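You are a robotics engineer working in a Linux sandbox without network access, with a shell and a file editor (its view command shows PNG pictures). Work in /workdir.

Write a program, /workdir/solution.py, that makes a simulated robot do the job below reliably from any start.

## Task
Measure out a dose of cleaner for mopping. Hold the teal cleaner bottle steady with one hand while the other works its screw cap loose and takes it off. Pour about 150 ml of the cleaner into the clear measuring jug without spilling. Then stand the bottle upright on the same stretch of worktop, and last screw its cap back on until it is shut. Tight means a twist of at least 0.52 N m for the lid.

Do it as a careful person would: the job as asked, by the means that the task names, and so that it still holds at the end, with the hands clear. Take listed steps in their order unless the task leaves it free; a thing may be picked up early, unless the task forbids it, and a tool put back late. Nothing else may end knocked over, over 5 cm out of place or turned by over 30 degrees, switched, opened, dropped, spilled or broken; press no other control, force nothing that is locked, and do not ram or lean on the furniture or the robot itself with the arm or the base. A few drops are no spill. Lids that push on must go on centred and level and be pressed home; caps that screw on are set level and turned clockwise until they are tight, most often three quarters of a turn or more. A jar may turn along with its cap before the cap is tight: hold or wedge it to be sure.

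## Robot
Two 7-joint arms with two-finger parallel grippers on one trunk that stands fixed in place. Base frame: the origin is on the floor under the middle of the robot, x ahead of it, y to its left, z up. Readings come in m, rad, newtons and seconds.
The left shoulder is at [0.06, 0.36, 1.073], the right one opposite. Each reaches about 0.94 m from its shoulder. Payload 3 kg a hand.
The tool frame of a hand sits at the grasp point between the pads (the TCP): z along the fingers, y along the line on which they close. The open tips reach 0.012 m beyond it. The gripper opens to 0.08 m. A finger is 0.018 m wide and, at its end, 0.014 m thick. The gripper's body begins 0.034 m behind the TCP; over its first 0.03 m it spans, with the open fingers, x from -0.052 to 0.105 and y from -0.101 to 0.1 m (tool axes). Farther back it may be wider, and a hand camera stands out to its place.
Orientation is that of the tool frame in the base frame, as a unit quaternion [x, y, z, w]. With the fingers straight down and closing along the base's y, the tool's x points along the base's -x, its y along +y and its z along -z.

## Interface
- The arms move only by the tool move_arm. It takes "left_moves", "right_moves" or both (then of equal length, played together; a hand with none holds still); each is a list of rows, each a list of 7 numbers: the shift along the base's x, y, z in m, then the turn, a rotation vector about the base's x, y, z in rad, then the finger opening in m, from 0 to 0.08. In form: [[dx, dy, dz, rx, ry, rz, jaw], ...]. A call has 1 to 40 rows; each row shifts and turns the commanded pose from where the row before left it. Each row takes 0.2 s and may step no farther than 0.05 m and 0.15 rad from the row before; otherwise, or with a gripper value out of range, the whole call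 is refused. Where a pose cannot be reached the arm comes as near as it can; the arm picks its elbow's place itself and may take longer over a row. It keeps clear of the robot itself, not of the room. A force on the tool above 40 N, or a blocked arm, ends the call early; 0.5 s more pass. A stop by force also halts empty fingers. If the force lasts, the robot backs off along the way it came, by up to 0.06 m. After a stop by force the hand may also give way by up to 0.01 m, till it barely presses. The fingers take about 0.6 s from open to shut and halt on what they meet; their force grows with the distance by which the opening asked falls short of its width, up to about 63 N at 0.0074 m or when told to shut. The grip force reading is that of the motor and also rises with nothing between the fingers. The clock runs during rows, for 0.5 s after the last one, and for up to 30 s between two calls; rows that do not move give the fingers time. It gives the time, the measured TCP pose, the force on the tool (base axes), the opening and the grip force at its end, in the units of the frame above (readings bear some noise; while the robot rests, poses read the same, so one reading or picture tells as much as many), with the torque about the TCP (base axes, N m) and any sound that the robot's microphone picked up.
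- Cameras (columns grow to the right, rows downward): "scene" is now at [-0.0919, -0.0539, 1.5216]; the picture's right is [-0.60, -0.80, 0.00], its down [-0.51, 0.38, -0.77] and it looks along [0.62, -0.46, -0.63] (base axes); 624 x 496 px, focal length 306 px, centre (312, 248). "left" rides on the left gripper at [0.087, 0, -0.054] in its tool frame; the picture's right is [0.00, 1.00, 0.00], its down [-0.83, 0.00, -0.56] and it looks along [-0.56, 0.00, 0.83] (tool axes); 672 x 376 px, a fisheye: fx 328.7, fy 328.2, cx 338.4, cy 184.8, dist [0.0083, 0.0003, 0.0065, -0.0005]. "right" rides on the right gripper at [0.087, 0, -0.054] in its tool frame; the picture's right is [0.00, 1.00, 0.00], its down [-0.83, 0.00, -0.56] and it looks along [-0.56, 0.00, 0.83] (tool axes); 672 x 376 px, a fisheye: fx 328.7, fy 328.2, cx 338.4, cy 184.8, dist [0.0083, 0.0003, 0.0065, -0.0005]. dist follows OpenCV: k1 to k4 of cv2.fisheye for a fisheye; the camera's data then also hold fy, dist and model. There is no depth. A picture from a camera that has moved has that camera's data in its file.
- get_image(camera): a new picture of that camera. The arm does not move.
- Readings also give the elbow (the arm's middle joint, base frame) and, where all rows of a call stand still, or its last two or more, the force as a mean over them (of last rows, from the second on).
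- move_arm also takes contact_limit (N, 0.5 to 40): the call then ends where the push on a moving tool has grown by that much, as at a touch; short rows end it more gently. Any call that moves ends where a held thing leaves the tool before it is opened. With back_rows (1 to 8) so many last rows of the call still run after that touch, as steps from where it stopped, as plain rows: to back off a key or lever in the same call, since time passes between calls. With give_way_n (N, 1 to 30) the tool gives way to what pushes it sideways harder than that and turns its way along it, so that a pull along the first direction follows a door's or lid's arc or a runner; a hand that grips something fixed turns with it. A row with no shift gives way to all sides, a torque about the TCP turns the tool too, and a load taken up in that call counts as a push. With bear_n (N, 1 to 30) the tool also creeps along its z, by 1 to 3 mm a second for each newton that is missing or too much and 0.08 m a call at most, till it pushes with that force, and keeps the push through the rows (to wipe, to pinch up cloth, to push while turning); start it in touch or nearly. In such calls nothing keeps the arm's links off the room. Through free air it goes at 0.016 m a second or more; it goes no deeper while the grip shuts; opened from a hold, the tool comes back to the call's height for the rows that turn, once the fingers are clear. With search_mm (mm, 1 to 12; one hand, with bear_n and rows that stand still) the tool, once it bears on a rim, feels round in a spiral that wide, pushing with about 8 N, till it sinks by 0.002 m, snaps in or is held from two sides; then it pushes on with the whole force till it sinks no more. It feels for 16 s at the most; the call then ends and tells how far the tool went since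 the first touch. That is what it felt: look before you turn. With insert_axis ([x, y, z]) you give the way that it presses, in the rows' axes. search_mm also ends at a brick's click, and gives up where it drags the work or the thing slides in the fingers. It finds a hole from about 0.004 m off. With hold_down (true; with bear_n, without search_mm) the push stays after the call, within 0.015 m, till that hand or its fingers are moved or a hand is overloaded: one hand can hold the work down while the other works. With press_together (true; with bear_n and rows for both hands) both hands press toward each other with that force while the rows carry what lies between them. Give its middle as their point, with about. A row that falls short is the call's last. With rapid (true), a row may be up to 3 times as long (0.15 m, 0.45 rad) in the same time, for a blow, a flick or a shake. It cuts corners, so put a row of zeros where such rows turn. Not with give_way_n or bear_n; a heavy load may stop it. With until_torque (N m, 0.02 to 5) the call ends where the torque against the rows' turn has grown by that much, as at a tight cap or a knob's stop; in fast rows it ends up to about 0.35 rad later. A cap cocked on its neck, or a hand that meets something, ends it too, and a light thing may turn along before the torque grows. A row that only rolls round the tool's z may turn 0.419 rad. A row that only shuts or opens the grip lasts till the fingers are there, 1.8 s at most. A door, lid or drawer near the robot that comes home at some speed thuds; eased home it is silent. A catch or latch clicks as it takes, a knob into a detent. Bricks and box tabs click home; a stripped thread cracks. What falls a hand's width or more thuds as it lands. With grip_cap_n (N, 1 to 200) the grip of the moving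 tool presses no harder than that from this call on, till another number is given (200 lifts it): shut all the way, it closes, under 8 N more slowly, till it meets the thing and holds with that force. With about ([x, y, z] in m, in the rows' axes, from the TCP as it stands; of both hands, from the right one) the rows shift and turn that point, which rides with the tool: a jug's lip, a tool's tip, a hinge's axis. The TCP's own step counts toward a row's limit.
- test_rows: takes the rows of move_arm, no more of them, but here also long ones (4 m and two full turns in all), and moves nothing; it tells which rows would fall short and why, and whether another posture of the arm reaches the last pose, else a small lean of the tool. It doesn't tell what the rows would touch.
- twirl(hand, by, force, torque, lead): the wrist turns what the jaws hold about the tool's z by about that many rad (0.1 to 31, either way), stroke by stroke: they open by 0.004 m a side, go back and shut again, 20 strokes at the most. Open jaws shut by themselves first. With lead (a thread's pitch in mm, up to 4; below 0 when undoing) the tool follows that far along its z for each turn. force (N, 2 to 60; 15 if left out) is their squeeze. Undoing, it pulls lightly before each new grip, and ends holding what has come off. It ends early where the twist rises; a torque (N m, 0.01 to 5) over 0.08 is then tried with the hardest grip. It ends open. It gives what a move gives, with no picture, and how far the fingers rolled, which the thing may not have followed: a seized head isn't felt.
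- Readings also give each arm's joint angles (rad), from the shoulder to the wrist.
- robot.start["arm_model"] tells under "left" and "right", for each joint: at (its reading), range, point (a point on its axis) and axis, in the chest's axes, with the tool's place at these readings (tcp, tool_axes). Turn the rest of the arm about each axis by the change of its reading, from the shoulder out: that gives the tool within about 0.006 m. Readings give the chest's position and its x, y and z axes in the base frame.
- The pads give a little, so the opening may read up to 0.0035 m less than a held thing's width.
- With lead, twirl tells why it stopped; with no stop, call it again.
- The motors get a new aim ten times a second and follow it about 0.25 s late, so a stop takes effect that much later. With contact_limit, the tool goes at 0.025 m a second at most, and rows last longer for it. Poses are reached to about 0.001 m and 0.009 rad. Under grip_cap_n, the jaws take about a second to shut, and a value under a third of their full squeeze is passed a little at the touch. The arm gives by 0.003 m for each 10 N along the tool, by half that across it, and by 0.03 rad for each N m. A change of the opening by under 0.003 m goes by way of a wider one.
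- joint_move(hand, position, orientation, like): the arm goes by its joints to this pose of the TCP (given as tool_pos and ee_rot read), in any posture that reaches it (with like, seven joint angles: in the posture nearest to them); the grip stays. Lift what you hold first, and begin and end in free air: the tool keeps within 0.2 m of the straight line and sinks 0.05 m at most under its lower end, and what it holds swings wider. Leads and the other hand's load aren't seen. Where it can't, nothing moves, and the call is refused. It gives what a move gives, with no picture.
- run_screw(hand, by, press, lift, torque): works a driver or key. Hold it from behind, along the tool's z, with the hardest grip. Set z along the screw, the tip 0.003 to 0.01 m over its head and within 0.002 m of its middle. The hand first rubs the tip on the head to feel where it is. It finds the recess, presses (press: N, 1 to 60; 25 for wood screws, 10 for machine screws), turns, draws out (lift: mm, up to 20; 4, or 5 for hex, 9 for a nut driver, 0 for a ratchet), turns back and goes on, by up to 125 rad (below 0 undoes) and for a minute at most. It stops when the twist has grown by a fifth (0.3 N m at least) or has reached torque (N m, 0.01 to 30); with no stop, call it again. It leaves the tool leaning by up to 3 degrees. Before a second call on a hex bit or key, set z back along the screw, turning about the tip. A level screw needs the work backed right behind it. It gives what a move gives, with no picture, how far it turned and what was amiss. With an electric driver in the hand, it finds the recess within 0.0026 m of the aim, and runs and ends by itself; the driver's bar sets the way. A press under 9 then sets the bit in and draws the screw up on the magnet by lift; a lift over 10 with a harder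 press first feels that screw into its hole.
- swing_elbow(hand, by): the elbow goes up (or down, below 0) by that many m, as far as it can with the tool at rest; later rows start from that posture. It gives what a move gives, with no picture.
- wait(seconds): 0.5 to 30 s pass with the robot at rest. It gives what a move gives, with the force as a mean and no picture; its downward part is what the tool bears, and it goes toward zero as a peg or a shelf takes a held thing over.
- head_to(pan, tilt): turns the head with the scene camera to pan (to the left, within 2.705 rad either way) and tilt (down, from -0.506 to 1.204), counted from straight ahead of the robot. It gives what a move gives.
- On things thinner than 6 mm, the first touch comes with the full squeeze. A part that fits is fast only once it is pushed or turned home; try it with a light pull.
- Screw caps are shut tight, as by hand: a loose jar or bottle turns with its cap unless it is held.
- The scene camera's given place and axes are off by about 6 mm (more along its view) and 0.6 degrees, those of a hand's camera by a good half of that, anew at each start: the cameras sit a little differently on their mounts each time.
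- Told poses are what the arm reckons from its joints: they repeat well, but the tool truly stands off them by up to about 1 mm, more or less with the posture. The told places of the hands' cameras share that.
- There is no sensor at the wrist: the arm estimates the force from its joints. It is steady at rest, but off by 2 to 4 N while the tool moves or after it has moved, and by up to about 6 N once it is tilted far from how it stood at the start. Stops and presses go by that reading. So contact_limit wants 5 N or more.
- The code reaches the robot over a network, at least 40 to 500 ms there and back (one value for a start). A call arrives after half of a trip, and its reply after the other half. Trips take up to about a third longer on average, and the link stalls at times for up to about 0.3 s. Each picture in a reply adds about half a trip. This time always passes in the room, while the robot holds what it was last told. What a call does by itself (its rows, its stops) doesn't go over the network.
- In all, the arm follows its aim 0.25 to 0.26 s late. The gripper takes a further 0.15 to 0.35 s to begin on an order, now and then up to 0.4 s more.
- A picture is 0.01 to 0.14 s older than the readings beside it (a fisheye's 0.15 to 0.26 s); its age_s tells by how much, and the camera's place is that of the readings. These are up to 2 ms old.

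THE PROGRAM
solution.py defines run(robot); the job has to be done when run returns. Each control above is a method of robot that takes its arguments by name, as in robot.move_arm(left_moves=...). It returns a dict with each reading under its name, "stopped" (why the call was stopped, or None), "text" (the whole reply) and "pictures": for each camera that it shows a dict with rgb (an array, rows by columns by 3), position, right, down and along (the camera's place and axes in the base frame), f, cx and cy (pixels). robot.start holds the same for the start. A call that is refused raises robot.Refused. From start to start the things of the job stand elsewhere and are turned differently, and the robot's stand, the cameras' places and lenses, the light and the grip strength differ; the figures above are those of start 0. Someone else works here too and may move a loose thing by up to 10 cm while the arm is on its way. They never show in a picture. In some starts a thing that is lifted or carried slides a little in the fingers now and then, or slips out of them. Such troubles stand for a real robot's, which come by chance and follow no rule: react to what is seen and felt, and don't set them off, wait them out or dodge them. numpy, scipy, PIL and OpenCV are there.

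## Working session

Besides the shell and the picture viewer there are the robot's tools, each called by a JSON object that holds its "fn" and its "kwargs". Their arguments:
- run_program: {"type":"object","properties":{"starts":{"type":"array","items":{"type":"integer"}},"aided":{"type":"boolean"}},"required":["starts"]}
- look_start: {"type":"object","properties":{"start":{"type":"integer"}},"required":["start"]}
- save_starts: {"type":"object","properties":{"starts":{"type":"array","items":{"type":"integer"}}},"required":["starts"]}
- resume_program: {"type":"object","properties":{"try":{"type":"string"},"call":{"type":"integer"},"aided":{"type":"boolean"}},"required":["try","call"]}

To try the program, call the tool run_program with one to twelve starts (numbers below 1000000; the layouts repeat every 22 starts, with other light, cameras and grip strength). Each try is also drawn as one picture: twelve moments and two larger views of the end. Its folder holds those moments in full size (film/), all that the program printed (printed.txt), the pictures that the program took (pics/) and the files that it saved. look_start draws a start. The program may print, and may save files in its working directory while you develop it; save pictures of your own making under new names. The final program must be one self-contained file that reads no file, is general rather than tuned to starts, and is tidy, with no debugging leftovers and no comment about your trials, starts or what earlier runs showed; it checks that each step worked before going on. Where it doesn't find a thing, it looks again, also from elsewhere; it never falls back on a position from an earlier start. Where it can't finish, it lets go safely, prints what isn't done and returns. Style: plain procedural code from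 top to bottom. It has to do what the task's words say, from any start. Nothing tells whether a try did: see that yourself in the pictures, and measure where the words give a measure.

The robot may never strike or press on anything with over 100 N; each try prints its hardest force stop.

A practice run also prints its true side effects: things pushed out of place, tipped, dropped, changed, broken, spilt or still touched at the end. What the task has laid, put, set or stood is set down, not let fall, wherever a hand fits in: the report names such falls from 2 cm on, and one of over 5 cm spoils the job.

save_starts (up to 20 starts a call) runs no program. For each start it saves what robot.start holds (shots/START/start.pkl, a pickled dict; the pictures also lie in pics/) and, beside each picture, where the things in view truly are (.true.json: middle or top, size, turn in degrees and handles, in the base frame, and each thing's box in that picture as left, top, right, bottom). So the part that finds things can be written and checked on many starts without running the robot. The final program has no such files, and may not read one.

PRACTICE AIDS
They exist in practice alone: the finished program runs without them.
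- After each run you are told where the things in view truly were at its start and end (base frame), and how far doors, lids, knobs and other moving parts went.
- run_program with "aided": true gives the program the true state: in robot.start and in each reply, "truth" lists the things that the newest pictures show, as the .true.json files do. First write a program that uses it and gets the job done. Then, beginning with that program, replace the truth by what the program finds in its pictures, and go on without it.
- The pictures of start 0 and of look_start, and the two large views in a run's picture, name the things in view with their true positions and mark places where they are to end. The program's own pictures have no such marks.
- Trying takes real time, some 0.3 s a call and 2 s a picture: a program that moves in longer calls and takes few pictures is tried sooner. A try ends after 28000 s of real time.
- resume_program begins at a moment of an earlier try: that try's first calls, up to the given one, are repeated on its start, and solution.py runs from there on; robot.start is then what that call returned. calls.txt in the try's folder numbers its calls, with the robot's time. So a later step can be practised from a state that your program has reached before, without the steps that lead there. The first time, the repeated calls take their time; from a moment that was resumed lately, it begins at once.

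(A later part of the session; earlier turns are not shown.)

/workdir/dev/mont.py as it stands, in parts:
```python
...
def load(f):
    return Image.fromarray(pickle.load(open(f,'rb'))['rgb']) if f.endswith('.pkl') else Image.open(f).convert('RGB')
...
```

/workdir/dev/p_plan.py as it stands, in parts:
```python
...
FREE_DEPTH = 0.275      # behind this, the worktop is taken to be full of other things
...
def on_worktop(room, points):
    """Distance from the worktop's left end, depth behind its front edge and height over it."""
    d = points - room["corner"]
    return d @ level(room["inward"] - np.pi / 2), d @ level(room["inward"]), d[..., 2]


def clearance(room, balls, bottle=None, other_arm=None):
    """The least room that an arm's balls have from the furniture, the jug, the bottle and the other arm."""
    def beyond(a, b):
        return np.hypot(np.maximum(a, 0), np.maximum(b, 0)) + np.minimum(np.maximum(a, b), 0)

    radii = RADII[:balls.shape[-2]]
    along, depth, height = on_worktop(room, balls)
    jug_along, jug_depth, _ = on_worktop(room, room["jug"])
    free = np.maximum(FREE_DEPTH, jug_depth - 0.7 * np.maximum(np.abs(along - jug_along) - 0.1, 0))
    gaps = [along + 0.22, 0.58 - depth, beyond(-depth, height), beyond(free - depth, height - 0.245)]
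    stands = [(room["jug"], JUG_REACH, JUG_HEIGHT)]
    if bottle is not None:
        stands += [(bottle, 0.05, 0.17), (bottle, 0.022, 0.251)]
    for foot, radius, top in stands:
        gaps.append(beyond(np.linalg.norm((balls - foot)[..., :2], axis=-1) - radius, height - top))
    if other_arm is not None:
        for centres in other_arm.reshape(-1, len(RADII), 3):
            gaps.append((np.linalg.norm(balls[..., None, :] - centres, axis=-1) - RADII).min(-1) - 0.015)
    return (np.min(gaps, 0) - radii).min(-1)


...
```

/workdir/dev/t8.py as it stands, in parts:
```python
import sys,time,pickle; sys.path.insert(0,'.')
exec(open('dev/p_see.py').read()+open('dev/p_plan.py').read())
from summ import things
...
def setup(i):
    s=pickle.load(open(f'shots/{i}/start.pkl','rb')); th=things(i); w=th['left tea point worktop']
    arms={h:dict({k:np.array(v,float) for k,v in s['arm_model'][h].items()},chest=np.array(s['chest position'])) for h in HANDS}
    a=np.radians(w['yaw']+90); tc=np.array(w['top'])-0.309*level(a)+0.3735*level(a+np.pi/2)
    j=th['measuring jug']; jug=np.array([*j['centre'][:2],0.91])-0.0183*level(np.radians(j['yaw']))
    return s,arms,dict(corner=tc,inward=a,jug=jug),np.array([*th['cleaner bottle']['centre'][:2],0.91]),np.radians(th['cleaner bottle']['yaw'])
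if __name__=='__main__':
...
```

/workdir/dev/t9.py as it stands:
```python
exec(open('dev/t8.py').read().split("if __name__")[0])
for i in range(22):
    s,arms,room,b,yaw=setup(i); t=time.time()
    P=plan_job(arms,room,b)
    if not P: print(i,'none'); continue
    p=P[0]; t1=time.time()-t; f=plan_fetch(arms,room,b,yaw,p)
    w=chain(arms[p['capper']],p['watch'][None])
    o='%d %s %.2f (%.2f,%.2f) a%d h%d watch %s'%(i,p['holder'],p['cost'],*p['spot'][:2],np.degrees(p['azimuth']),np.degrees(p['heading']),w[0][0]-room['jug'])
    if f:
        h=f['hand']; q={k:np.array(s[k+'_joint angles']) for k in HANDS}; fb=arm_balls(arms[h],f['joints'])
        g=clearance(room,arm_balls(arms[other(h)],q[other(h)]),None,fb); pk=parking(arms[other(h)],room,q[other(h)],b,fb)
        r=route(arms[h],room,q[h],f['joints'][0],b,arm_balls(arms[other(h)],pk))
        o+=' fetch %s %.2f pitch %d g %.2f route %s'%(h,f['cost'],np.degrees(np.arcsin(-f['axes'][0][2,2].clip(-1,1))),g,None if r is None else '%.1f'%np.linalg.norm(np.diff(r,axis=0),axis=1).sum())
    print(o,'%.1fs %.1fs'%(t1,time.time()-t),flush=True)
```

```bash
cd /workdir && cat dev/t5.py dev/e1.py dev/e2.py dev/e3.py dev/e4.py dev/e5.py; cat summ.py dev/mont.py; for r in runs/*; do echo $r; ls $r | head -30 | tr '\n' ' '; echo; done; python3 dev/t9.py
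```

```text
import sys,time,pickle; sys.path.insert(0,'dev'); sys.path.insert(0,'.')
from p_see import *
from summ import things
np.set_printoptions(precision=1,suppress=True,linewidth=200)
E=[];WW=[];M=[]
for i in range(int(sys.argv[1]),int(sys.argv[2])):
    t0=time.time()
    s=pickle.load(open(f'shots/{i}/start.pkl','rb')); th=things(i)
    pics={k:develop(p) for k,p in s['pictures'].items()}; ms=[]
    for h in HANDS:
        R=Rotation.from_quat(s[h+'_ee_rot']).as_matrix()
        d,sc=mount_error(pics[h],np.array(s[h+'_tool_pos']),R); pics[h]['position']=pics[h]['position']+R@d; ms.append(round(float(sc),2)); M.append(d*1000)
    P=list(pics.values())
    r=find_bottle(P)
    if r is None: print(i,'no bottle'); continue
    foot,yaw,share=r; b=th['cleaner bottle']; w=th['left tea point worktop']
    eb=(foot-[*b['centre'][:2],0.91])*1000; ey=(np.degrees(yaw)-b['yaw']+90)%180-90
    corner,ang,fs,es=find_worktop(P,foot)
    a=np.radians(w['yaw']+90); tc=np.array(w['top'])-0.298*level(a)+0.3735*level(a+np.pi/2)
    g=grid(np.arange(0.05,0.75,0.005),np.arange(0.05,0.5,0.005))
    places=corner+g[:,:1]*level(ang-np.pi/2)+g[:,1:]*level(ang)
    places=places[np.linalg.norm(places-foot,axis=1)>0.08]
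    j,top,riv=find_jug(P,places); ej=(j[:2]-th['measuring jug']['centre'][:2]+0.0183*level(np.radians(th['measuring jug']['yaw']))[:2])*1000
    E.append([*eb,ey,*ej])
    WW.append([*((corner-tc)@level(a)*1000,(corner-tc)@level(a+np.pi/2)*1000),np.degrees(ang-a),fs,es,top,top-riv,share])
    if len(sys.argv)>3: print(i,ms,'B',eb,'%.1f %.2f'%(ey,share),'W',(corner-tc)[:2]*1000,'%.1f %.2f %.2f'%(np.degrees(ang-a),fs,es),'J',ej,'%.2f %.2f'%(top,riv),'%.1fs'%(time.time()-t0))
print(np.mean(E,0),np.std(E,0),np.mean(M,0),np.std(M,0))
np.set_printoptions(precision=2);print(np.abs(E).max(0));print(np.min(WW,0),np.max(WW,0),np.mean(WW,0))
def run(robot):
    c=Ctl(robot); m=robot.start['arm_model']
    print([k for k in robot.start]); print([a for a in dir(robot) if not a.startswith('_')])
    th={t['name']:t for t in robot.start['truth']}
    b=np.array(th['cleaner bottle']['centre']); j=np.array(th['measuring jug']['centre'])
    az=np.radians(th['cleaner bottle']['yaw']-180)
    # right camera: side views
    for n,(tg,a,dep,dist) in enumerate([(j,0.0,25,0.27),(j,0.9,25,0.27),(b,0.15,15,0.33),(b,0.8,15,0.33)]):
        p,R=look_pose(tg,a,np.radians(dep),dist,False)
        try:
            if n==0: c.go('left',[0.45,0.5,1.33])
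            c.go('right',p,R); c.say('view','right'); print(p); print(c.last['text'] if n==0 else '', list(c.last['pictures']))
            c.pic('right',f'v{n}')
        except robot.Refused as e: print('refused',e)
    c.go('right',[0.45,-0.25,1.3],down_rot(np.pi)); c.say('back','right')
    R=grip_rot(az,0.0); g=np.array([b[0],b[1],1.02])-0.022*R[:,2]
    rg=np.array(m['left']['range']); q0=np.array(c.last['left_joint angles'])+np.random.default_rng(0).normal(0,1,(60,7))
    q,e,mg=ik(m['left'],g-0.12*R[:,2],R,np.clip(q0,rg[:,0],rg[:,1]),80)
    P=fk(m['left'],q)[2]; sc=np.where(e<1e-3,mg+3*P[:,3,2],-9); i=sc.argmax(); print(q[i],mg[i])
    c.jm('left',g-0.14*R[:,2]+[0,0,0.08],R,q[i]); c.say('pre','left'); print(c.last['text'])
    c.pic('left','v4')
    c.go('left',g-0.14*R[:,2],R); c.say('pre2','left')
    c.pic('left','v5'); c.pic('scene','v6')
    c.go('left',g,R,contact_limit=8); c.say('in','left')
    c.pic('left','v7')
    c.rel('left',jaw=0.0); c.say('shut','left')
    c.upd(robot.wait(seconds=1)); c.say('wait','left')
    c.rel('left',(0,0,0.015),n=3); c.say('lift','left')
    c.upd(robot.wait(seconds=1)); c.say('wait','left')
    c.pic('left','v8')
    c.rel('left',(0.66-b[0],0.04-b[1],0),n=8); c.say('carry','left')
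    c.upd(robot.wait(seconds=1)); c.say('wait','left')
    c.rel('left',(0,0,-0.015),n=5); c.say('down','left')
    c.upd(robot.wait(seconds=1)); c.say('wait','left')
    c.go('right',[0.66,0.04,1.2],down_rot(np.pi)); c.say('over','right')
    c.pic('right','v9'); c.pic('scene','v10')
    print(c.last.get('truth'))
def run(robot):
    c=Ctl(robot)
    def lid(cam='scene'):
        r=robot.get_image(camera=cam)
        print('   ',[(t['name'],t['centre'],t['yaw'],t['tilt']) for t in r['truth'] if t['name'] in('lid','cleaner bottle')])
    h='right'
    c.go(h,[0.6615,0.040,1.2],down_rot(np.pi)); c.rel(h,w=(0,0,-2.0),n=6); c.say('wound',h); print(c.last['text'].split('\n')[-4])
    c.pic('right','w0')
    c.go(h,[0.6615,0.040,1.153],jaw=0.06,step=0.02); c.say('down',h)
    c.pic('right','w1')
    c.rel(h,jaw=0.0); c.say('shut',h)
    c.pic('right','w2')
    for i in range(9):
        c.rel(h,d=(0,0,0.0002),w=(0,0,0.5),n=4); c.say('turn',h); print('    holder',c.last['left_wrist_force'],c.last['left_torque']); lid()
        if c.last['stopped']: break
    c.rel(h,d=(0,0,0.004),n=2,contact_limit=10); c.say('pull',h); lid()
    print(c.last['text'])
def run(robot):
    c=Ctl(robot)
    def lid(cam='scene'):
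        r=robot.get_image(camera=cam)
        print('   ',[(t['centre'],t['yaw'],t['tilt']) for t in r['truth'] if t['name'] in('lid','cleaner bottle')])
    h='right'
    c.rel(h,d=(0,0,-0.0015))
    c.upd(robot.twirl(hand=h,by=-14,force=20,lead=-3)); c.say('twirl',h); print([l for l in c.last['text'].split('\n') if not l.startswith(('left_','right_','chest','head'))]); lid()
    print([k for k in c.last if not k.startswith(('left_','right_'))])
    c.pic('right','w3')
def run(robot):
    c=Ctl(robot)
    h='right'
    c.rel(h,jaw=0.0); c.say('shut',h)
    c.rel(h,d=(0,0,0.025),n=5); c.say('up',h)
    c.pic('right','w4')
    j=np.array([0.701,-0.156,0.93])
    p,R=look_pose(j,np.radians(75),np.radians(30),0.3,False)
    c.go(h,[0.6,-0.05,1.2])
    c.rel(h,w=(0,0,-3.5),n=10)
    c.go(h,[0.62,-0.3,1.2],down_rot(np.radians(255)))
    c.go(h,p,R); c.say('watch',h)
    c.pic('right','p0')
    h='left'
    p0,R0=c.pose(h)
    mouth=R0.T@(np.array([0.661,0.04,1.158])-p0)
    print(mouth)
    c.rel(h,d=(0,0,0.02),n=3)
    az=np.radians(5); d=np.array([np.cos(az),np.sin(az),0]); ax=np.cross(UP,d)
    lip=np.array([0.701,-0.156,1.055+0.05])-0.015*d
    def pose(th):
        R=Rot.from_rotvec(ax*np.radians(th)).as_matrix()
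        return lip-R@d*0.015-R@R0@mouth,R@R0
    c.go(h,[0.5,0.063,1.05]); c.go(h,[0.5,-0.15,1.05])
    p,R=pose(40); c.go(h,p+[0,0,0.02],R,step=0.02,turn=0.08); c.say('40',h)
    c.pic('scene','p1')
    for th in range(44,80,4):
        c.go(h,*pose(th),turn=0.03); c.say(str(th),h)
        c.pic('right',f'a{th}')
def run(robot):
    c=Ctl(robot)
    h='left'
    az=np.radians(5); d=np.array([np.cos(az),np.sin(az),0]); ax=np.cross(UP,d)
    j=np.array([0.72,-0.154,0.935])
    p,R=look_pose(j,np.radians(88),np.radians(22),0.33,False)
    Rz=Rot.from_rotvec([0,0,-0.55]).as_matrix(); cam=p+R@[0.087,0,-0.054]
    R=Rz@R; p=cam-R@[0.087,0,-0.054]
    c.go('right',p,R); c.say('w','right')
    p,R=c.pose(h)
    about=R@np.array([0.1384,0,0.0233])-0.015*np.cross(R[:,0],ax)
    print(about, p+about, np.degrees(np.arccos(R[2,0])))
    def pic(n):
        r=robot.get_image(camera='right'); pickle.dump(dict(r['pictures']['right'],read={'t':c.last['t']}),open(n+'.pkl','wb'))
        print(n,c.last['t'],[(t['centre'],t['tilt']) for t in r['truth'] if t['name']=='cleaner bottle'])
    pic('b0')
    c.rel(h,w=ax*-0.0,d=(0,0,0))
    print(c.upd(robot.swing_elbow(hand='left',by=-0.05))['left_joint angles'])
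    for k in range(3):
        c.rel(h,w=ax*np.radians(2),about=list(map(float,about))); c.say(str(np.degrees(np.arccos(c.pose(h)[1][2,0]))),h)
        for i in range(4):
            pic(f'c{k}{i}'); c.upd(robot.wait(seconds=0.5))
import json,pickle,numpy as np,glob
def things(i):
    th={}
    for c in ['scene','left','right']:
        for t in json.load(open(f'shots/{i}/pics/000_{c}.true.json'))['things']:
            th.setdefault(t['name'],dict(t,cams=''))['cams']+=c[0]
    return th
if __name__=='__main__':
  for i in range(40):
    s=pickle.load(open(f'shots/{i}/start.pkl','rb'))
    th=things(i)
    b=th['cleaner bottle'];j=th['measuring jug'];w=th['left tea point worktop']
    print(i,'B',b['centre'][:2],b['yaw'],b['cams'],'J',j['centre'][:2],j['yaw'],j['cams'],'W',w.get('top'),w.get('yaw'),'L',np.round(s['left_tool_pos'],2),'R',np.round(s['right_tool_pos'],2), [n for n in th if n not in('cleaner bottle','measuring jug','left tea point worktop','lid')], b['size']==[0.1,0.062,0.248], j['size']==[0.173, 0.12, 0.145])
import sys,pickle,numpy as np
from PIL import Image
def load(f):
    return Image.fromarray(pickle.load(open(f,'rb'))['rgb']) if f.endswith('.pkl') else Image.open(f).convert('RGB')
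cols=int(sys.argv[1]); sc=float(sys.argv[2]); ims=[load(f) for f in sys.argv[3:]]
ims=[i.resize((int(i.width*sc),int(i.height*sc)),Image.LANCZOS) for i in ims]
w=max(i.width for i in ims); rows=[ims[k:k+cols] for k in range(0,len(ims),cols)]
out=Image.new('RGB',(w*cols,sum(max(i.height for i in r) for r in rows))); y=0
for r in rows:
    for k,i in enumerate(r): out.paste(i,(k*w,y))
    y+=max(i.height for i in r)
out.save('/workdir/m0.png')
runs/003_start4
calls.txt film film.png pics printed.txt solution.py v0.pkl v1.pkl v10.pkl v2.pkl v3.pkl v4.pkl v5.pkl v6.pkl v7.pkl v8.pkl v9.pkl 
runs/004_start4
calls.txt film film.png pics printed.txt solution.py w0.pkl w1.pkl w2.pkl 
runs/005_start4
calls.txt film film.png pics printed.txt solution.py w3.pkl 
runs/006_start4
a44.pkl a48.pkl a52.pkl a56.pkl a60.pkl a64.pkl a68.pkl a72.pkl a76.pkl calls.txt film film.png p0.pkl p1.pkl pics printed.txt solution.py w4.pkl 
runs/007_start4
b0.pkl b1.pkl b2.pkl c00.pkl c01.pkl c02.pkl c10.pkl c11.pkl c12.pkl c20.pkl c21.pkl c22.pkl c30.pkl c31.pkl c32.pkl c9.pkl calls.txt film film.png pics printed.txt solution.py 
runs/008_start4
calls.txt film film.png pics printed.txt solution.py 
runs/009_start4
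b0.pkl c00.pkl c01.pkl c02.pkl c03.pkl c10.pkl c11.pkl c12.pkl c13.pkl c20.pkl c21.pkl c22.pkl c23.pkl calls.txt film film.png pics printed.txt solution.py 
0 left 1.05 (0.56,-0.31) a0 h-90 watch [-0.18 -0.03  0.2 ] fetch right 0.10 pitch 90 g 0.02 route 1.0 1.0s 1.8s
1 right 1.08 (0.61,0.22) a-29 h14 watch [0.07 0.21 0.23] fetch left 0.16 pitch 90 g 0.12 route 0.4 1.3s 2.0s
2 right 1.05 (0.61,0.19) a-37 h29 watch [-0.06  0.14  0.23] fetch left 0.13 pitch 90 g 0.06 route 0.7 1.1s 1.8s
3 right 0.96 (0.66,0.21) a-30 h59 watch [-0.11  0.14  0.2 ] fetch left 0.06 pitch 90 g 0.17 route 0.4 1.3s 1.9s
4 right 0.97 (0.66,0.14) a-37 h29 watch [-0.07  0.17  0.2 ] fetch left 0.08 pitch 90 g 0.16 route 1.1 1.0s 1.6s
5 right 0.99 (0.61,0.05) a-60 h29 watch [-0.05  0.19  0.26] fetch left 0.05 pitch 90 g 0.06 route 0.5 1.3s 2.1s
6 right 1.02 (0.66,0.21) a-30 h59 watch [-0.11  0.14  0.2 ] fetch left 0.07 pitch 90 g 0.12 route 0.7 1.0s 1.6s
7 right 1.06 (0.61,0.14) a-44 h0 watch [-0.03  0.19  0.26] fetch left 0.08 pitch 90 g 0.13 route 0.5 1.2s 1.9s
8 right 1.03 (0.61,0.09) a-52 h14 watch [-0.03  0.18  0.2 ] fetch left 0.14 pitch 90 g 0.04 route 0.5 1.3s 1.9s
9 right 1.08 (0.61,0.17) a-37 h29 watch [0.06 0.14 0.23] fetch left 0.06 pitch 90 g 0.10 route 0.5 1.0s 1.5s
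10 right 1.10 (0.66,0.06) a-52 h14 watch [0.03 0.19 0.26] 1.0s 1.0s
11 right 1.03 (0.61,0.09) a-52 h14 watch [-0.03  0.18  0.2 ] fetch left 0.10 pitch 90 g -0.01 route 1.0 1.3s 1.8s
12 right 1.01 (0.61,0.03) a-60 h29 watch [-0.1   0.15  0.2 ] fetch right 0.35 pitch 70 g 0.01 route 1.1 1.5s 2.0s
13 right 1.02 (0.61,0.08) a-52 h14 watch [0.03 0.19 0.26] fetch left 0.10 pitch 90 g 0.05 route 0.6 1.1s 1.7s
14 right 1.00 (0.61,0.09) a-52 h14 watch [-0.03  0.18  0.2 ] fetch left 0.03 pitch 90 g 0.04 route 0.7 1.3s 2.0s
15 right 0.95 (0.61,0.02) a-60 h29 watch [-0.1   0.15  0.2 ] fetch left 0.09 pitch 90 g 0.11 route 0.5 1.5s 2.1s
16 right 1.03 (0.61,-0.01) a-30 h59 watch [-0.15  0.17  0.23] fetch right 0.13 pitch 90 g 0.11 route 0.9 2.3s 2.9s
17 right 0.98 (0.66,0.12) a-45 h45 watch [-0.11  0.19  0.23] fetch left 0.01 pitch 90 g 0.14 route 0.9 1.8s 2.5s
18 right 0.99 (0.61,0.23) a-30 h59 watch [-0.11  0.14  0.2 ] fetch left 0.06 pitch 90 g 0.09 route 0.7 1.4s 2.1s
19 right 1.02 (0.61,0.23) a-30 h59 watch [-0.14  0.08  0.23] fetch left 0.09 pitch 90 g 0.16 route 0.6 1.1s 1.7s
20 right 1.00 (0.61,0.12) a-45 h45 watch [-0.09  0.17  0.26] fetch left 0.15 pitch 90 g 0.04 route 0.6 1.5s 2.1s
21 right 1.09 (0.61,0.23) a-29 h14 watch [-0.01  0.2   0.26] fetch left 0.07 pitch 90 g 0.14 route 1.0 1.2s 1.8s
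```

View /workdir/start0/pics/000_scene.png

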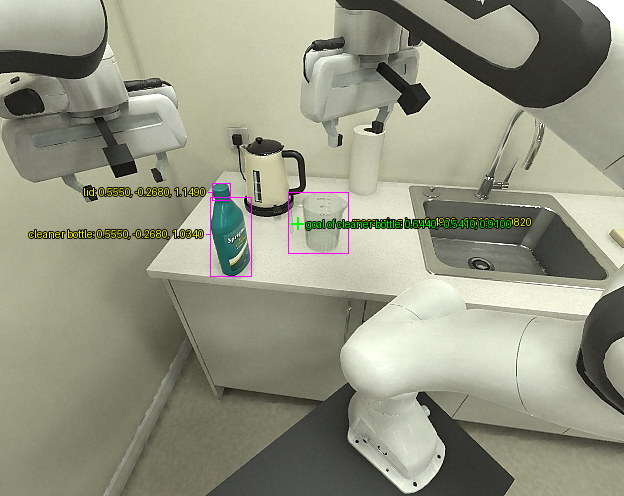

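```bash
cd /workdir && cat runs/009_start4/printed.txt | cut -c1-260 && cat runs/003_start4/printed.txt | cut -c1-240 | grep -E "^(in|shut|wait|lift|carry|down|over)" && python3 dev/mont.py 2 1.2 runs/009_start4/b0.pkl runs/009_start4/c13.pkl runs/009_start4/c21.pkl runs/009_start4/c23.pkl
```

```text
w t 156.2 right [ 0.765  -0.374   1.0624] F [-3.1, -0.4, 3.2] T [-0.22, -0.17, -0.26] gap 0.0386 63.8 q [ 0.49  0.48 -0.75  1.66  1.01  1.1  -1.64] stop None
[ 0.14073983 -0.01082216 -0.00069339] [ 0.69583983 -0.15622216  1.08840661] 84.06266312291787
b0 156.2 [([0.572, -0.168, 1.091], 84)]
[-0.412, 0.766, 1.279, 1.925, 1.74, 0.52, 1.972]
86.01123955926526 t 160.3 left [ 0.5563 -0.1445  1.0938] F [0.4, 0.5, -11.0] T [0.14, -0.19, -0.09] gap 0.0586 67.8 q [-0.42  0.76  1.29  1.92  1.74  0.52  2.02] stop None
c00 160.3 [([0.573, -0.167, 1.095], 86)]
c01 161.6 [([0.573, -0.167, 1.095], 86)]
c02 163.0 [([0.573, -0.167, 1.095], 86)]
c03 164.3 [([0.573, -0.167, 1.095], 86)]
87.9587588825558 t 166.6 left [ 0.5565 -0.1443  1.0988] F [0.8, 1.9, -11.7] T [-0.24, -0.14, -0.17] gap 0.0586 67.2 q [-0.42  0.75  1.3   1.92  1.73  0.51  2.07] stop None
c10 166.6 [([0.573, -0.167, 1.099], 88)]
c11 167.9 [([0.573, -0.167, 1.099], 88)]
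c12 169.3 [([0.573, -0.167, 1.099], 88)]
c13 170.6 [([0.573, -0.167, 1.099], 88)]
89.58098538487555 t 172.8 left [ 0.5558 -0.1443  1.1034] F [2.4, 1.1, -7.2] T [0.03, -0.05, -0.37] gap 0.0586 66.6 q [-0.48  1.    1.48  1.92  1.56  0.29  2.08] stop None
c20 172.8 [([0.573, -0.166, 1.103], 89)]
c21 174.2 [([0.573, -0.167, 1.103], 89)]
c22 175.6 [([0.573, -0.167, 1.103], 89)]
c23 176.9 [([0.573, -0.167, 1.103], 89)]
in t 25.6 left [0.6962 0.1906 1.0195] F [0.9, 2.9, -2.9] T [-0.23, -0.03, -0.3] gap 0.08 0.1 q [-0.12  0.54  0.07  1.84  1.57  1.52  0.76] stop None
shut t 27.6 left [0.6963 0.1909 1.0195] F [1.3, 2.3, -1.2] T [-0.42, -0.02, -0.38] gap 0.0586 68.0 q [-0.12  0.54  0.07  1.84  1.56  1.52  0.77] stop None
wait t 29.2 left [0.6963 0.1908 1.0195] F [0.8, 2.6, -3.0] T [-0.2, -0.1, -0.18] gap 0.0586 67.9 q [-0.12  0.54  0.07  1.84  1.56  1.52  0.77] stop None
lift t 30.6 left [0.6961 0.1914 1.0337] F [1.6, 1.3, -13.5] T [-0.12, -0.09, -0.41] gap 0.0586 68.0 q [-0.12  0.51  0.07  1.84  1.57  1.52  0.8 ] stop None
wait t 32.2 left [0.6963 0.1915 1.0339] F [2.0, 1.9, -13.2] T [-0.13, -0.1, -0.5] gap 0.0586 68.5 q [-0.12  0.51  0.07  1.84  1.57  1.52  0.79] stop None
carry t 34.6 left [0.6591 0.0629 1.034 ] F [1.4, 2.1, -11.3] T [0.07, -0.05, -0.33] gap 0.0586 68.4 q [0.01 0.44 0.19 1.95 1.72 1.32 0.73] stop None
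wait t 36.3 left [0.6588 0.0627 1.0341] F [1.1, 2.0, -11.1] T [0.1, -0.04, -0.29] gap 0.0586 68.6 q [0.01 0.44 0.19 1.95 1.72 1.32 0.73] stop None
down t 37.9 left [0.6589 0.0629 1.0195] F [1.1, 1.4, -10.0] T [0.16, -0.03, -0.28] gap 0.0586 68.2 q [0.01 0.47 0.19 1.95 1.72 1.33 0.71] stop None
wait t 39.6 left [0.6589 0.0629 1.0195] F [1.5, 0.4, -8.3] T [0.08, -0.06, -0.34] gap 0.0586 67.8 q [0.01 0.47 0.19 1.95 1.72 1.33 0.71] stop None
over t 42.4 right [0.6601 0.0406 1.1994] F [-0.8, 0.5, -1.3] T [0.01, -0.2, -0.04] gap 0.08 0.0 q [ 0.46  0.74  0.3   0.66 -0.2   1.76  0.64] stop None
```

View /workdir/m0.png

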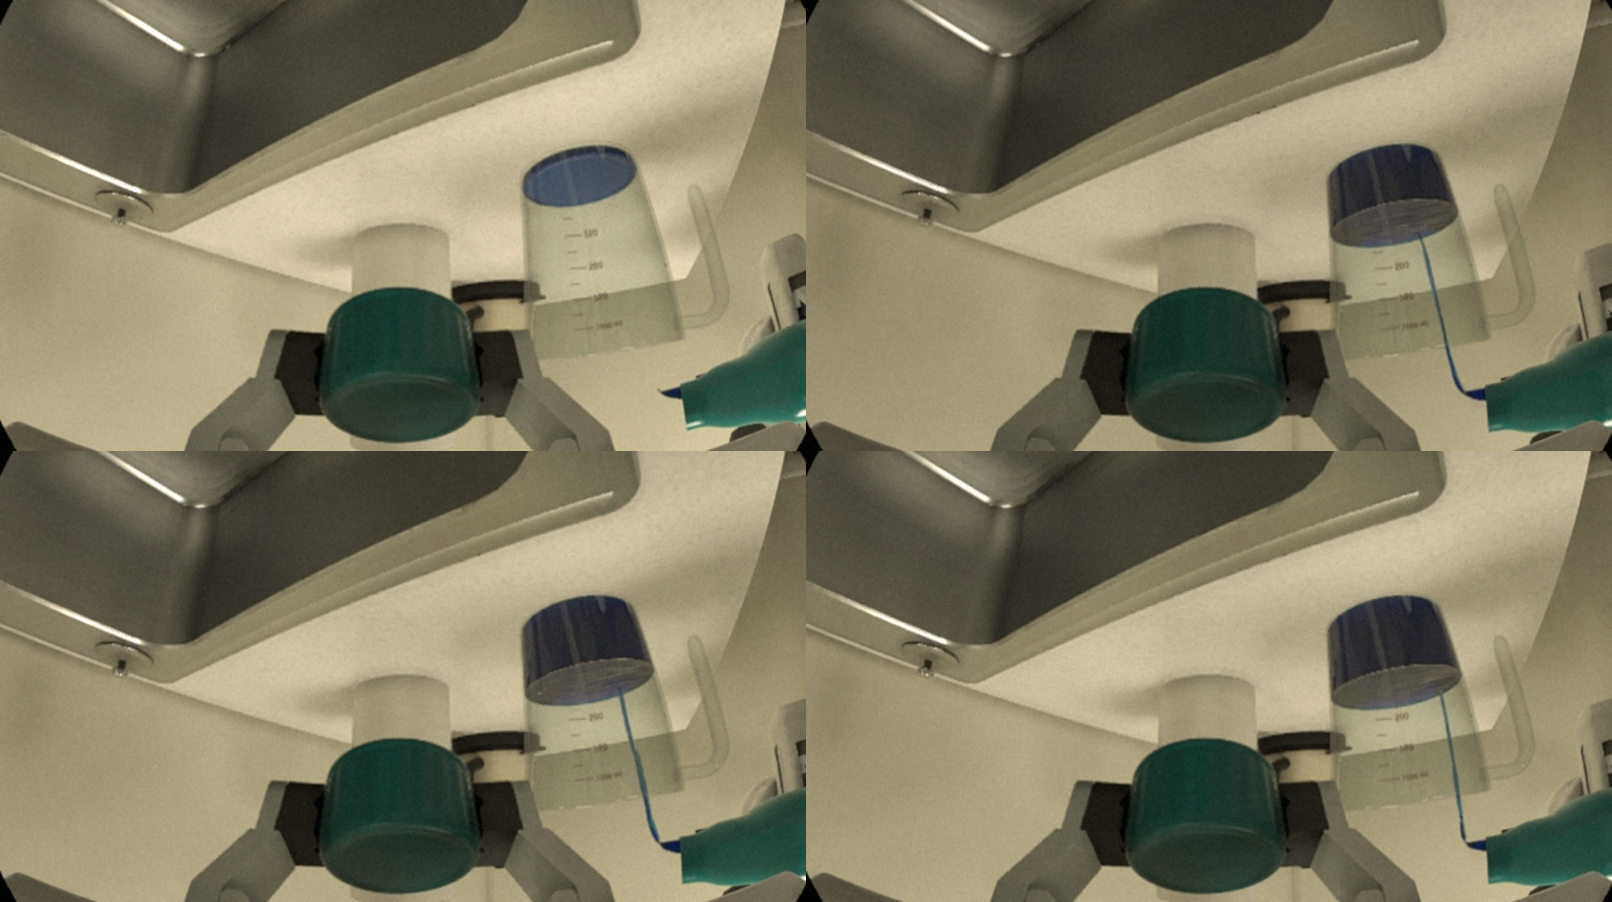

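```bash
cd /workdir && python3 - <<'E'
import re
s=open('dev/p_plan.py').read()
old=s[s.index("    jug_along, jug_depth, _ = on_worktop(room, room[\"jug\"])"):s.index("    gaps = [along + 0.22")]
new='''    free = FREE_DEPTH
    for thing, more in ((room["jug"], 0.0), (room["bottle"], 0.08)):
        its_along, its_depth, _ = on_worktop(room, thing)
        free = np.maximum(free, its_depth + more - 0.7 * np.maximum(np.abs(along - its_along) - 0.1, 0))
'''
s=s.replace(old,new)
open('dev/p_plan.py','w').write(s)
s=open('dev/t8.py').read()
s=s.replace("dict(corner=tc,inward=a,jug=jug)","dict(corner=tc,inward=a,jug=jug,bottle=np.array([*th['cleaner bottle']['centre'][:2],0.91]))")
open('dev/t8.py','w').write(s)
E
python3 dev/t9.py | sed -n '1p;11p;13p'; cat runs/005_start4/printed.txt | cut -c1-700; cat runs/004_start4/printed.txt | cut -c1-220 | head -40; python3 dev/mont.py 3 0.9 runs/004_start4/w0.pkl runs/004_start4/w1.pkl runs/006_start4/w4.pkl runs/003_start4/v5.pkl runs/003_start4/v8.pkl runs/003_start4/v9.pkl
```

```text
0 left 1.05 (0.56,-0.31) a0 h-90 watch [-0.18 -0.03  0.2 ] fetch right 0.10 pitch 90 g 0.02 route 1.0 0.9s 1.6s
10 right 1.10 (0.66,0.06) a-52 h14 watch [0.03 0.19 0.26] fetch left 0.37 pitch 70 g 0.10 route 1.2 1.0s 1.3s
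12 right 1.01 (0.61,0.03) a-60 h29 watch [-0.1   0.15  0.2 ] fetch right 0.35 pitch 70 g 0.01 route 1.1 1.4s 1.9s
twirl t 86.9 right [0.6605 0.0393 1.1622] F [-1.7, 0.6, -1.9] T [-0.19, 0.05, -0.03] gap 0.0395 18.3 q [ 0.74  0.64 -0.28  0.93  0.16  1.6  -3.16] stop it has come off its thread and is still held
['t: 86.9', 'fingers rolled: -4.014', 'strokes: 2', 'stopped: it has come off its thread and is still held']
    [([0.661, 0.04, 1.034], 95.0, 0), ([0.661, 0.039, 1.16], -135.0, 0)]
['stopped', 'text', 't', 'chest position', 'chest axes', 'head pan, tilt', 'fingers rolled', 'strokes', 'truth', 'pictures']
wound t 47.4 right [0.6614 0.0407 1.1994] F [-1.5, -0.3, -0.6] T [0.12, -0.22, -0.19] gap 0.08 0.1 q [ 0.9   0.97 -1.19  0.49  0.96  1.94  2.09] stop None
right joints allow a turn about the tool's z of: [0.0, -5.76]
down t 48.8 right [0.6615 0.0399 1.1533] F [-1.7, -0.6, 0.9] T [0.19, -0.08, -0.06] gap 0.0601 0.0 q [ 1.16  0.93 -1.28  0.91  0.9   1.75  1.96] stop None
shut t 50.8 right [0.661  0.04   1.1523] F [-1.3, -0.1, -0.2] T [0.04, -0.04, 0.03] gap 0.0386 68.0 q [ 1.17  0.93 -1.28  0.93  0.89  1.74  1.96] stop None
turn t 52.5 right [0.6613 0.0406 1.1529] F [0.1, -2.2, 0.1] T [0.3, -0.15, -0.09] gap 0.0386 67.5 q [ 1.16  0.92 -1.25  0.92  0.87  1.74  1.46] stop None
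    holder [-0.3, 3.4, -5.0] [0.25, -0.2, -0.21]
    [('cleaner bottle', [0.661, 0.04, 1.034], 95.0, 0), ('lid', [0.661, 0.04, 1.15], 124.0, 0)]
turn t 54.1 right [0.6615 0.0402 1.1532] F [-2.2, 0.0, 0.4] T [-0.04, -0.06, -0.05] gap 0.0386 68.1 q [ 1.14  0.88 -1.18  0.93  0.8   1.71  0.98] stop None
    holder [2.4, 2.1, -6.9] [0.16, -0.03, -0.15]
    [('cleaner bottle', [0.661, 0.04, 1.034], 95.0, 0), ('lid', [0.661, 0.041, 1.15], 153.0, 0)]
turn t 55.8 right [0.6609 0.0403 1.1536] F [-1.5, -2.1, -1.0] T [0.5, 0.12, -0.11] gap 0.0386 67.8 q [ 1.14  0.86 -1.15  0.94  0.77  1.7   0.49] stop None
    holder [1.7, 1.7, -7.3] [0.12, -0.21, -0.17]
    [('cleaner bottle', [0.661, 0.04, 1.034], 95.0, 0), ('lid', [0.661, 0.04, 1.151], -179.0, 0)]
turn t 57.6 right [0.661  0.0402 1.154 ] F [-2.3, -0.5, -1.3] T [0.49, 0.01, -0.01] gap 0.0386 68.1 q [ 1.13  0.85 -1.11  0.94  0.75  1.69 -0.  ] stop None
    holder [2.3, 1.6, -7.7] [0.02, -0.07, -0.06]
    [('cleaner bottle', [0.661, 0.04, 1.034], 95.0, 0), ('lid', [0.661, 0.04, 1.151], -150.0, 0)]
turn t 59.6 right [0.6608 0.0404 1.1544] F [-3.5, -0.5, -0.4] T [0.13, -0.12, -0.22] gap 0.0386 68.0 q [ 1.1   0.81 -1.03  0.95  0.68  1.66 -0.48] stop None
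    holder [1.7, 1.5, -8.7] [-0.13, -0.18, -0.01]
    [('cleaner bottle', [0.661, 0.04, 1.034], 95.0, 0), ('lid', [0.661, 0.041, 1.151], -121.0, 0)]
turn t 61.3 right [0.6605 0.04   1.1547] F [-1.3, -0.5, -1.2] T [0.13, 0.23, -0.03] gap 0.0386 68.4 q [ 1.09  0.79 -0.99  0.96  0.64  1.65 -0.97] stop None
    holder [2.1, 1.3, -7.8] [0.14, -0.31, -0.15]
    [('cleaner bottle', [0.661, 0.04, 1.034], 95.0, 0), ('lid', [0.661, 0.04, 1.152], -93.0, 0)]
turn t 63.0 right [0.6609 0.0396 1.1547] F [-2.0, 1.2, 0.6] T [-0.11, 0.07, -0.09] gap 0.0386 68.4 q [ 1.06  0.76 -0.89  0.96  0.57  1.64 -1.45] stop None
    holder [2.0, 0.7, -7.8] [0.1, -0.3, -0.1]
    [('cleaner bottle', [0.662, 0.04, 1.034], 95.0, 0), ('lid', [0.661, 0.04, 1.152], -64.0, 0)]
turn t 64.6 right [0.6602 0.0399 1.1549] F [-1.0, -1.9, -0.5] T [-0.04, 0.17, -0.1] gap 0.0386 68.7 q [ 1.04  0.75 -0.86  0.95  0.55  1.64 -1.94] stop None
    holder [0.4, 3.4, -6.6] [0.26, -0.26, -0.25]
    [('cleaner bottle', [0.661, 0.04, 1.034], 95.0, 0), ('lid', [0.661, 0.04, 1.152], -36.0, 0)]
turn t 66.3 right [0.6613 0.0402 1.1554] F [-2.2, -2.4, -2.4] T [-0.27, -0.22, -0.07] gap 0.0386 67.9 q [ 0.99  0.73 -0.76  0.93  0.48  1.64 -2.41] stop None
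    holder [1.8, 2.8, -6.8] [0.23, -0.12, -0.16]
    [('cleaner bottle', [0.661, 0.04, 1.034], 95.0, 0), ('lid', [0.661, 0.04, 1.152], -7.0, 0)]
pull t 67.5 right [0.661  0.0403 1.157 ] F [-0.6, -1.3, -9.2] T [-0.19, 0.02, -0.2] gap 0.0386 67.6 q [ 0.99  0.73 -0.76  0.92  0.48  1.64 -2.41] stop None
    [('cleaner bottle', [0.661, 0.04, 1.035], 95.0, 0), ('lid', [0.661, 0.04, 1.154], -7.0, 0)]
t: 67.5
left_tool_pos: [0.6593, 0.0634, 1.0213]
left_ee_rot: [0.522, -0.477, 0.522, 0.477]
left_wrist_force: [1.1, 2.3, -3.0]
left_torque: [0.13, -0.11, -0.26]
left_finger_gap: 0.0586
left_gripper_force: 67.8
```

View /workdir/m0.png

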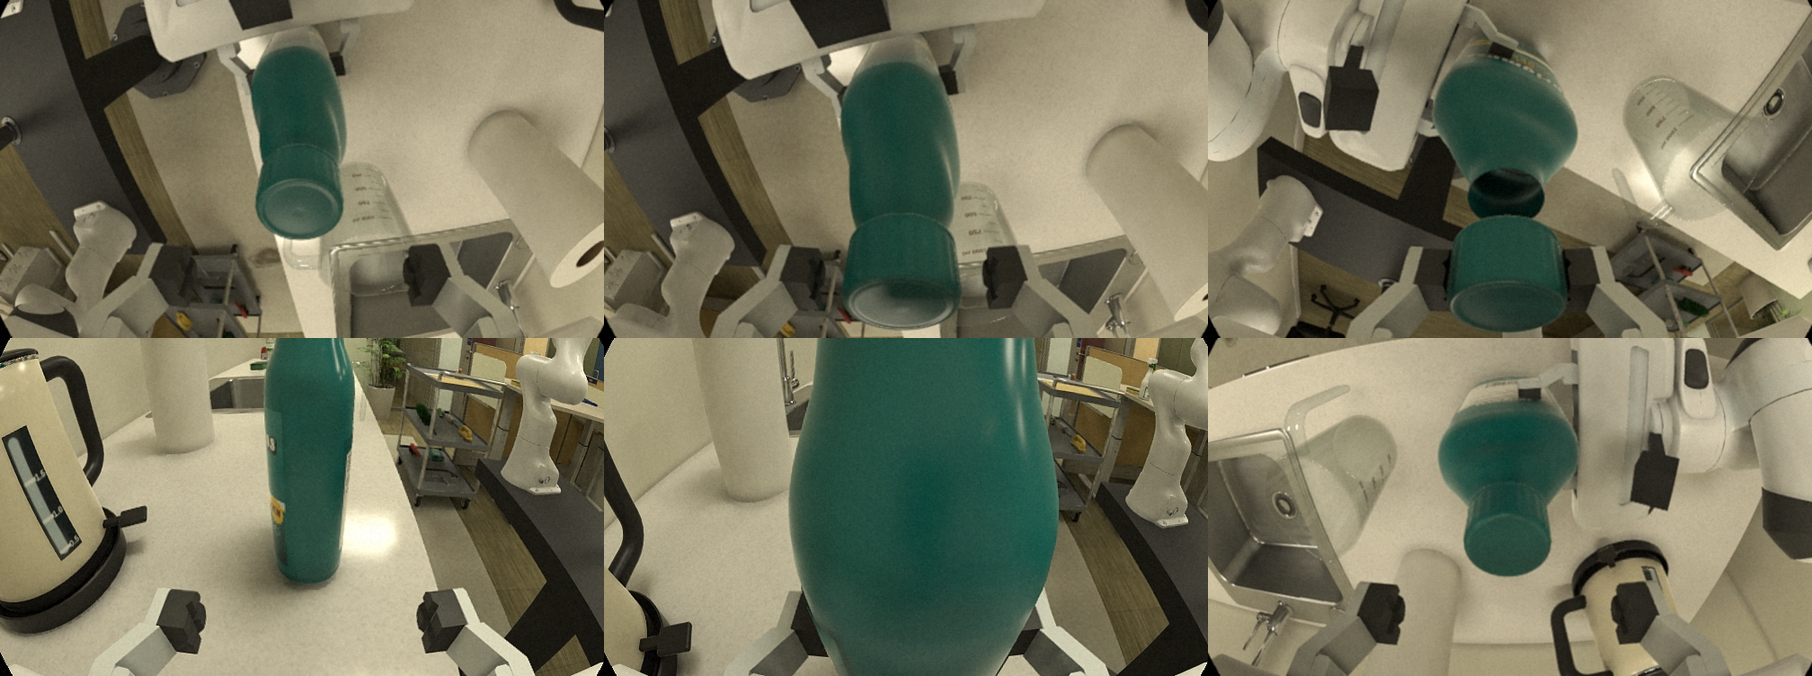

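```bash
cd /workdir && ls runs/009_start4/pics | head; cat runs/009_start4/calls.txt | tail -8 | cut -c1-200; cat runs/009_start4/pics/$(ls runs/009_start4/pics | grep json | head -1) | head -c 700; df -h /workdir | tail -1; python3 - <<'E'
import pickle
s=pickle.load(open('shots/4/start.pkl','rb')); print(s['text'][-900:])
p=pickle.load(open('runs/003_start4/v9.pkl','rb')); print(p['truth'])
E
```

```text
155_scene.json
155_scene.png
157_right.json
157_right.png
161_right.json
161_right.png
163_right.json
163_right.png
166_right.json
166_right.png
151 173.0 s get_image
152 174.2 s wait
153 174.3 s get_image
154 175.6 s wait
155 175.7 s get_image
156 176.9 s wait
157 177.1 s get_image
158 178.3 s wait
{"position": [-0.0737, 0.0051, 1.5221], "right": [0.0573, -0.9984, -0.0001], "down": [-0.6281, -0.036, -0.7773], "along": [0.776, 0.0446, -0.6292], "f": 242.7, "cx": 312.0, "cy": 248.0, "age_s": 0.088}/dev/vda        252G  1.6G   80G   2% /
t: 0.0
left_tool_pos: [0.4309, 0.3005, 1.3361]
left_ee_rot: [0.001, 1.0, 0.0, 0.0]
left_wrist_force: [0.0, 0.0, 0.0]
left_torque: [0.0, 0.0, 0.0]
left_finger_gap: 0.08
left_gripper_force: 0.0
left_joint angles: [0.089, -0.487, 0.045, 1.871, 0.023, 1.758, 0.134]
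left_elbow: [-0.0151, 0.3631, 1.391]
right_tool_pos: [0.4579, -0.1601, 1.3851]
right_ee_rot: [0.0, 1.0, 0.0, -0.001]
right_wrist_force: [0.0, 0.0, 0.0]
right_torque: [0.0, 0.0, 0.0]
right_finger_gap: 0.08
right_gripper_force: 0.1
right_joint angles: [0.258, -0.211, 0.168, 1.477, 0.037, 1.874, 0.435]
right_elbow: [0.069, -0.343, 1.3991]
chest position: [0.0, -0.0, 1.0729]
chest axes: [[1.0, -0.0004, 0.0], [0.0004, 1.0, 0.0], [0.0, 0.0, 1.0]]
head pan, tilt: [0.058, 0.681]
[{'name': 'cleaner bottle', 'centre': [0.661, 0.04, 1.034], 'size': [0.1, 0.062, 0.248], 'yaw': 95.0, 'tilt': 0, 'foot_top_z': [0.91, 1.158]}, {'name': 'measuring jug', 'centre': [0.701, -0.156, 0.982], 'size': [0.173, 0.12, 0.145], 'yaw': 175.0, 'tilt': 0, 'foot_top_z': [0.91, 1.055], 'handles': [[0.621, -0.149, 0.99]]}, {'name': 'left tea point worktop', 'top': [0.888, 0.122, 0.91], 'size': [0.747, 0.596], 'yaw': -90.0}, {'name': 'lid', 'centre': [0.661, 0.04, 1.15], 'size': [0.04, 0.04, 0.024], 'yaw': 95.0, 'tilt': 0, 'foot_top_z': [1.138, 1.162]}, {'name': 'kettle switch', 'centre': [0.871, 0.185, 0.948], 'handles': [[0.867, 0.182, 0.952]], 'moves': 'turns', 'axis': [0.5, -0.87, 0.0], 'pivot': [0.905, 0.204, 0.948], 'now': 0.0, 'shut_open': [0.0, 14.0]}, {'name': 'kitchen roll', 'centre': [0.949, -0.098, 1.025], 'size': [0.112, 0.112, 0.23], 'yaw': 180.0, 'tilt': 0, 'foot_top_z': [0.91, 1.14]}, {'name': 'kettle', 'centre': [0.968, 0.209, 1.024], 'size': [0.219, 0.156, 0.196], 'yaw': -90.0, 'tilt': 0, 'foot_top_z': [0.926, 1.122], 'handles': [[0.968, 0.115, 1.039]]}, {'name': 'kettle lid', 'centre': [0.969, 0.237, 1.125], 'handles': [[0.968, 0.253, 1.148]], 'moves': 'turns', 'axis': [1.0, 0.0, 0.0], 'pivot': [0.968, 0.179, 1.125], 'now': -0.0, 'shut_open': [0.0, 82.0]}, {'name': 'kettle base', 'centre':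 [0.968, 0.24, 0.921], 'size': [0.179, 0.179, 0.023], 'yaw': -90.0, 'tilt': 0, 'foot_top_z': [0.91, 0.933]}]
```

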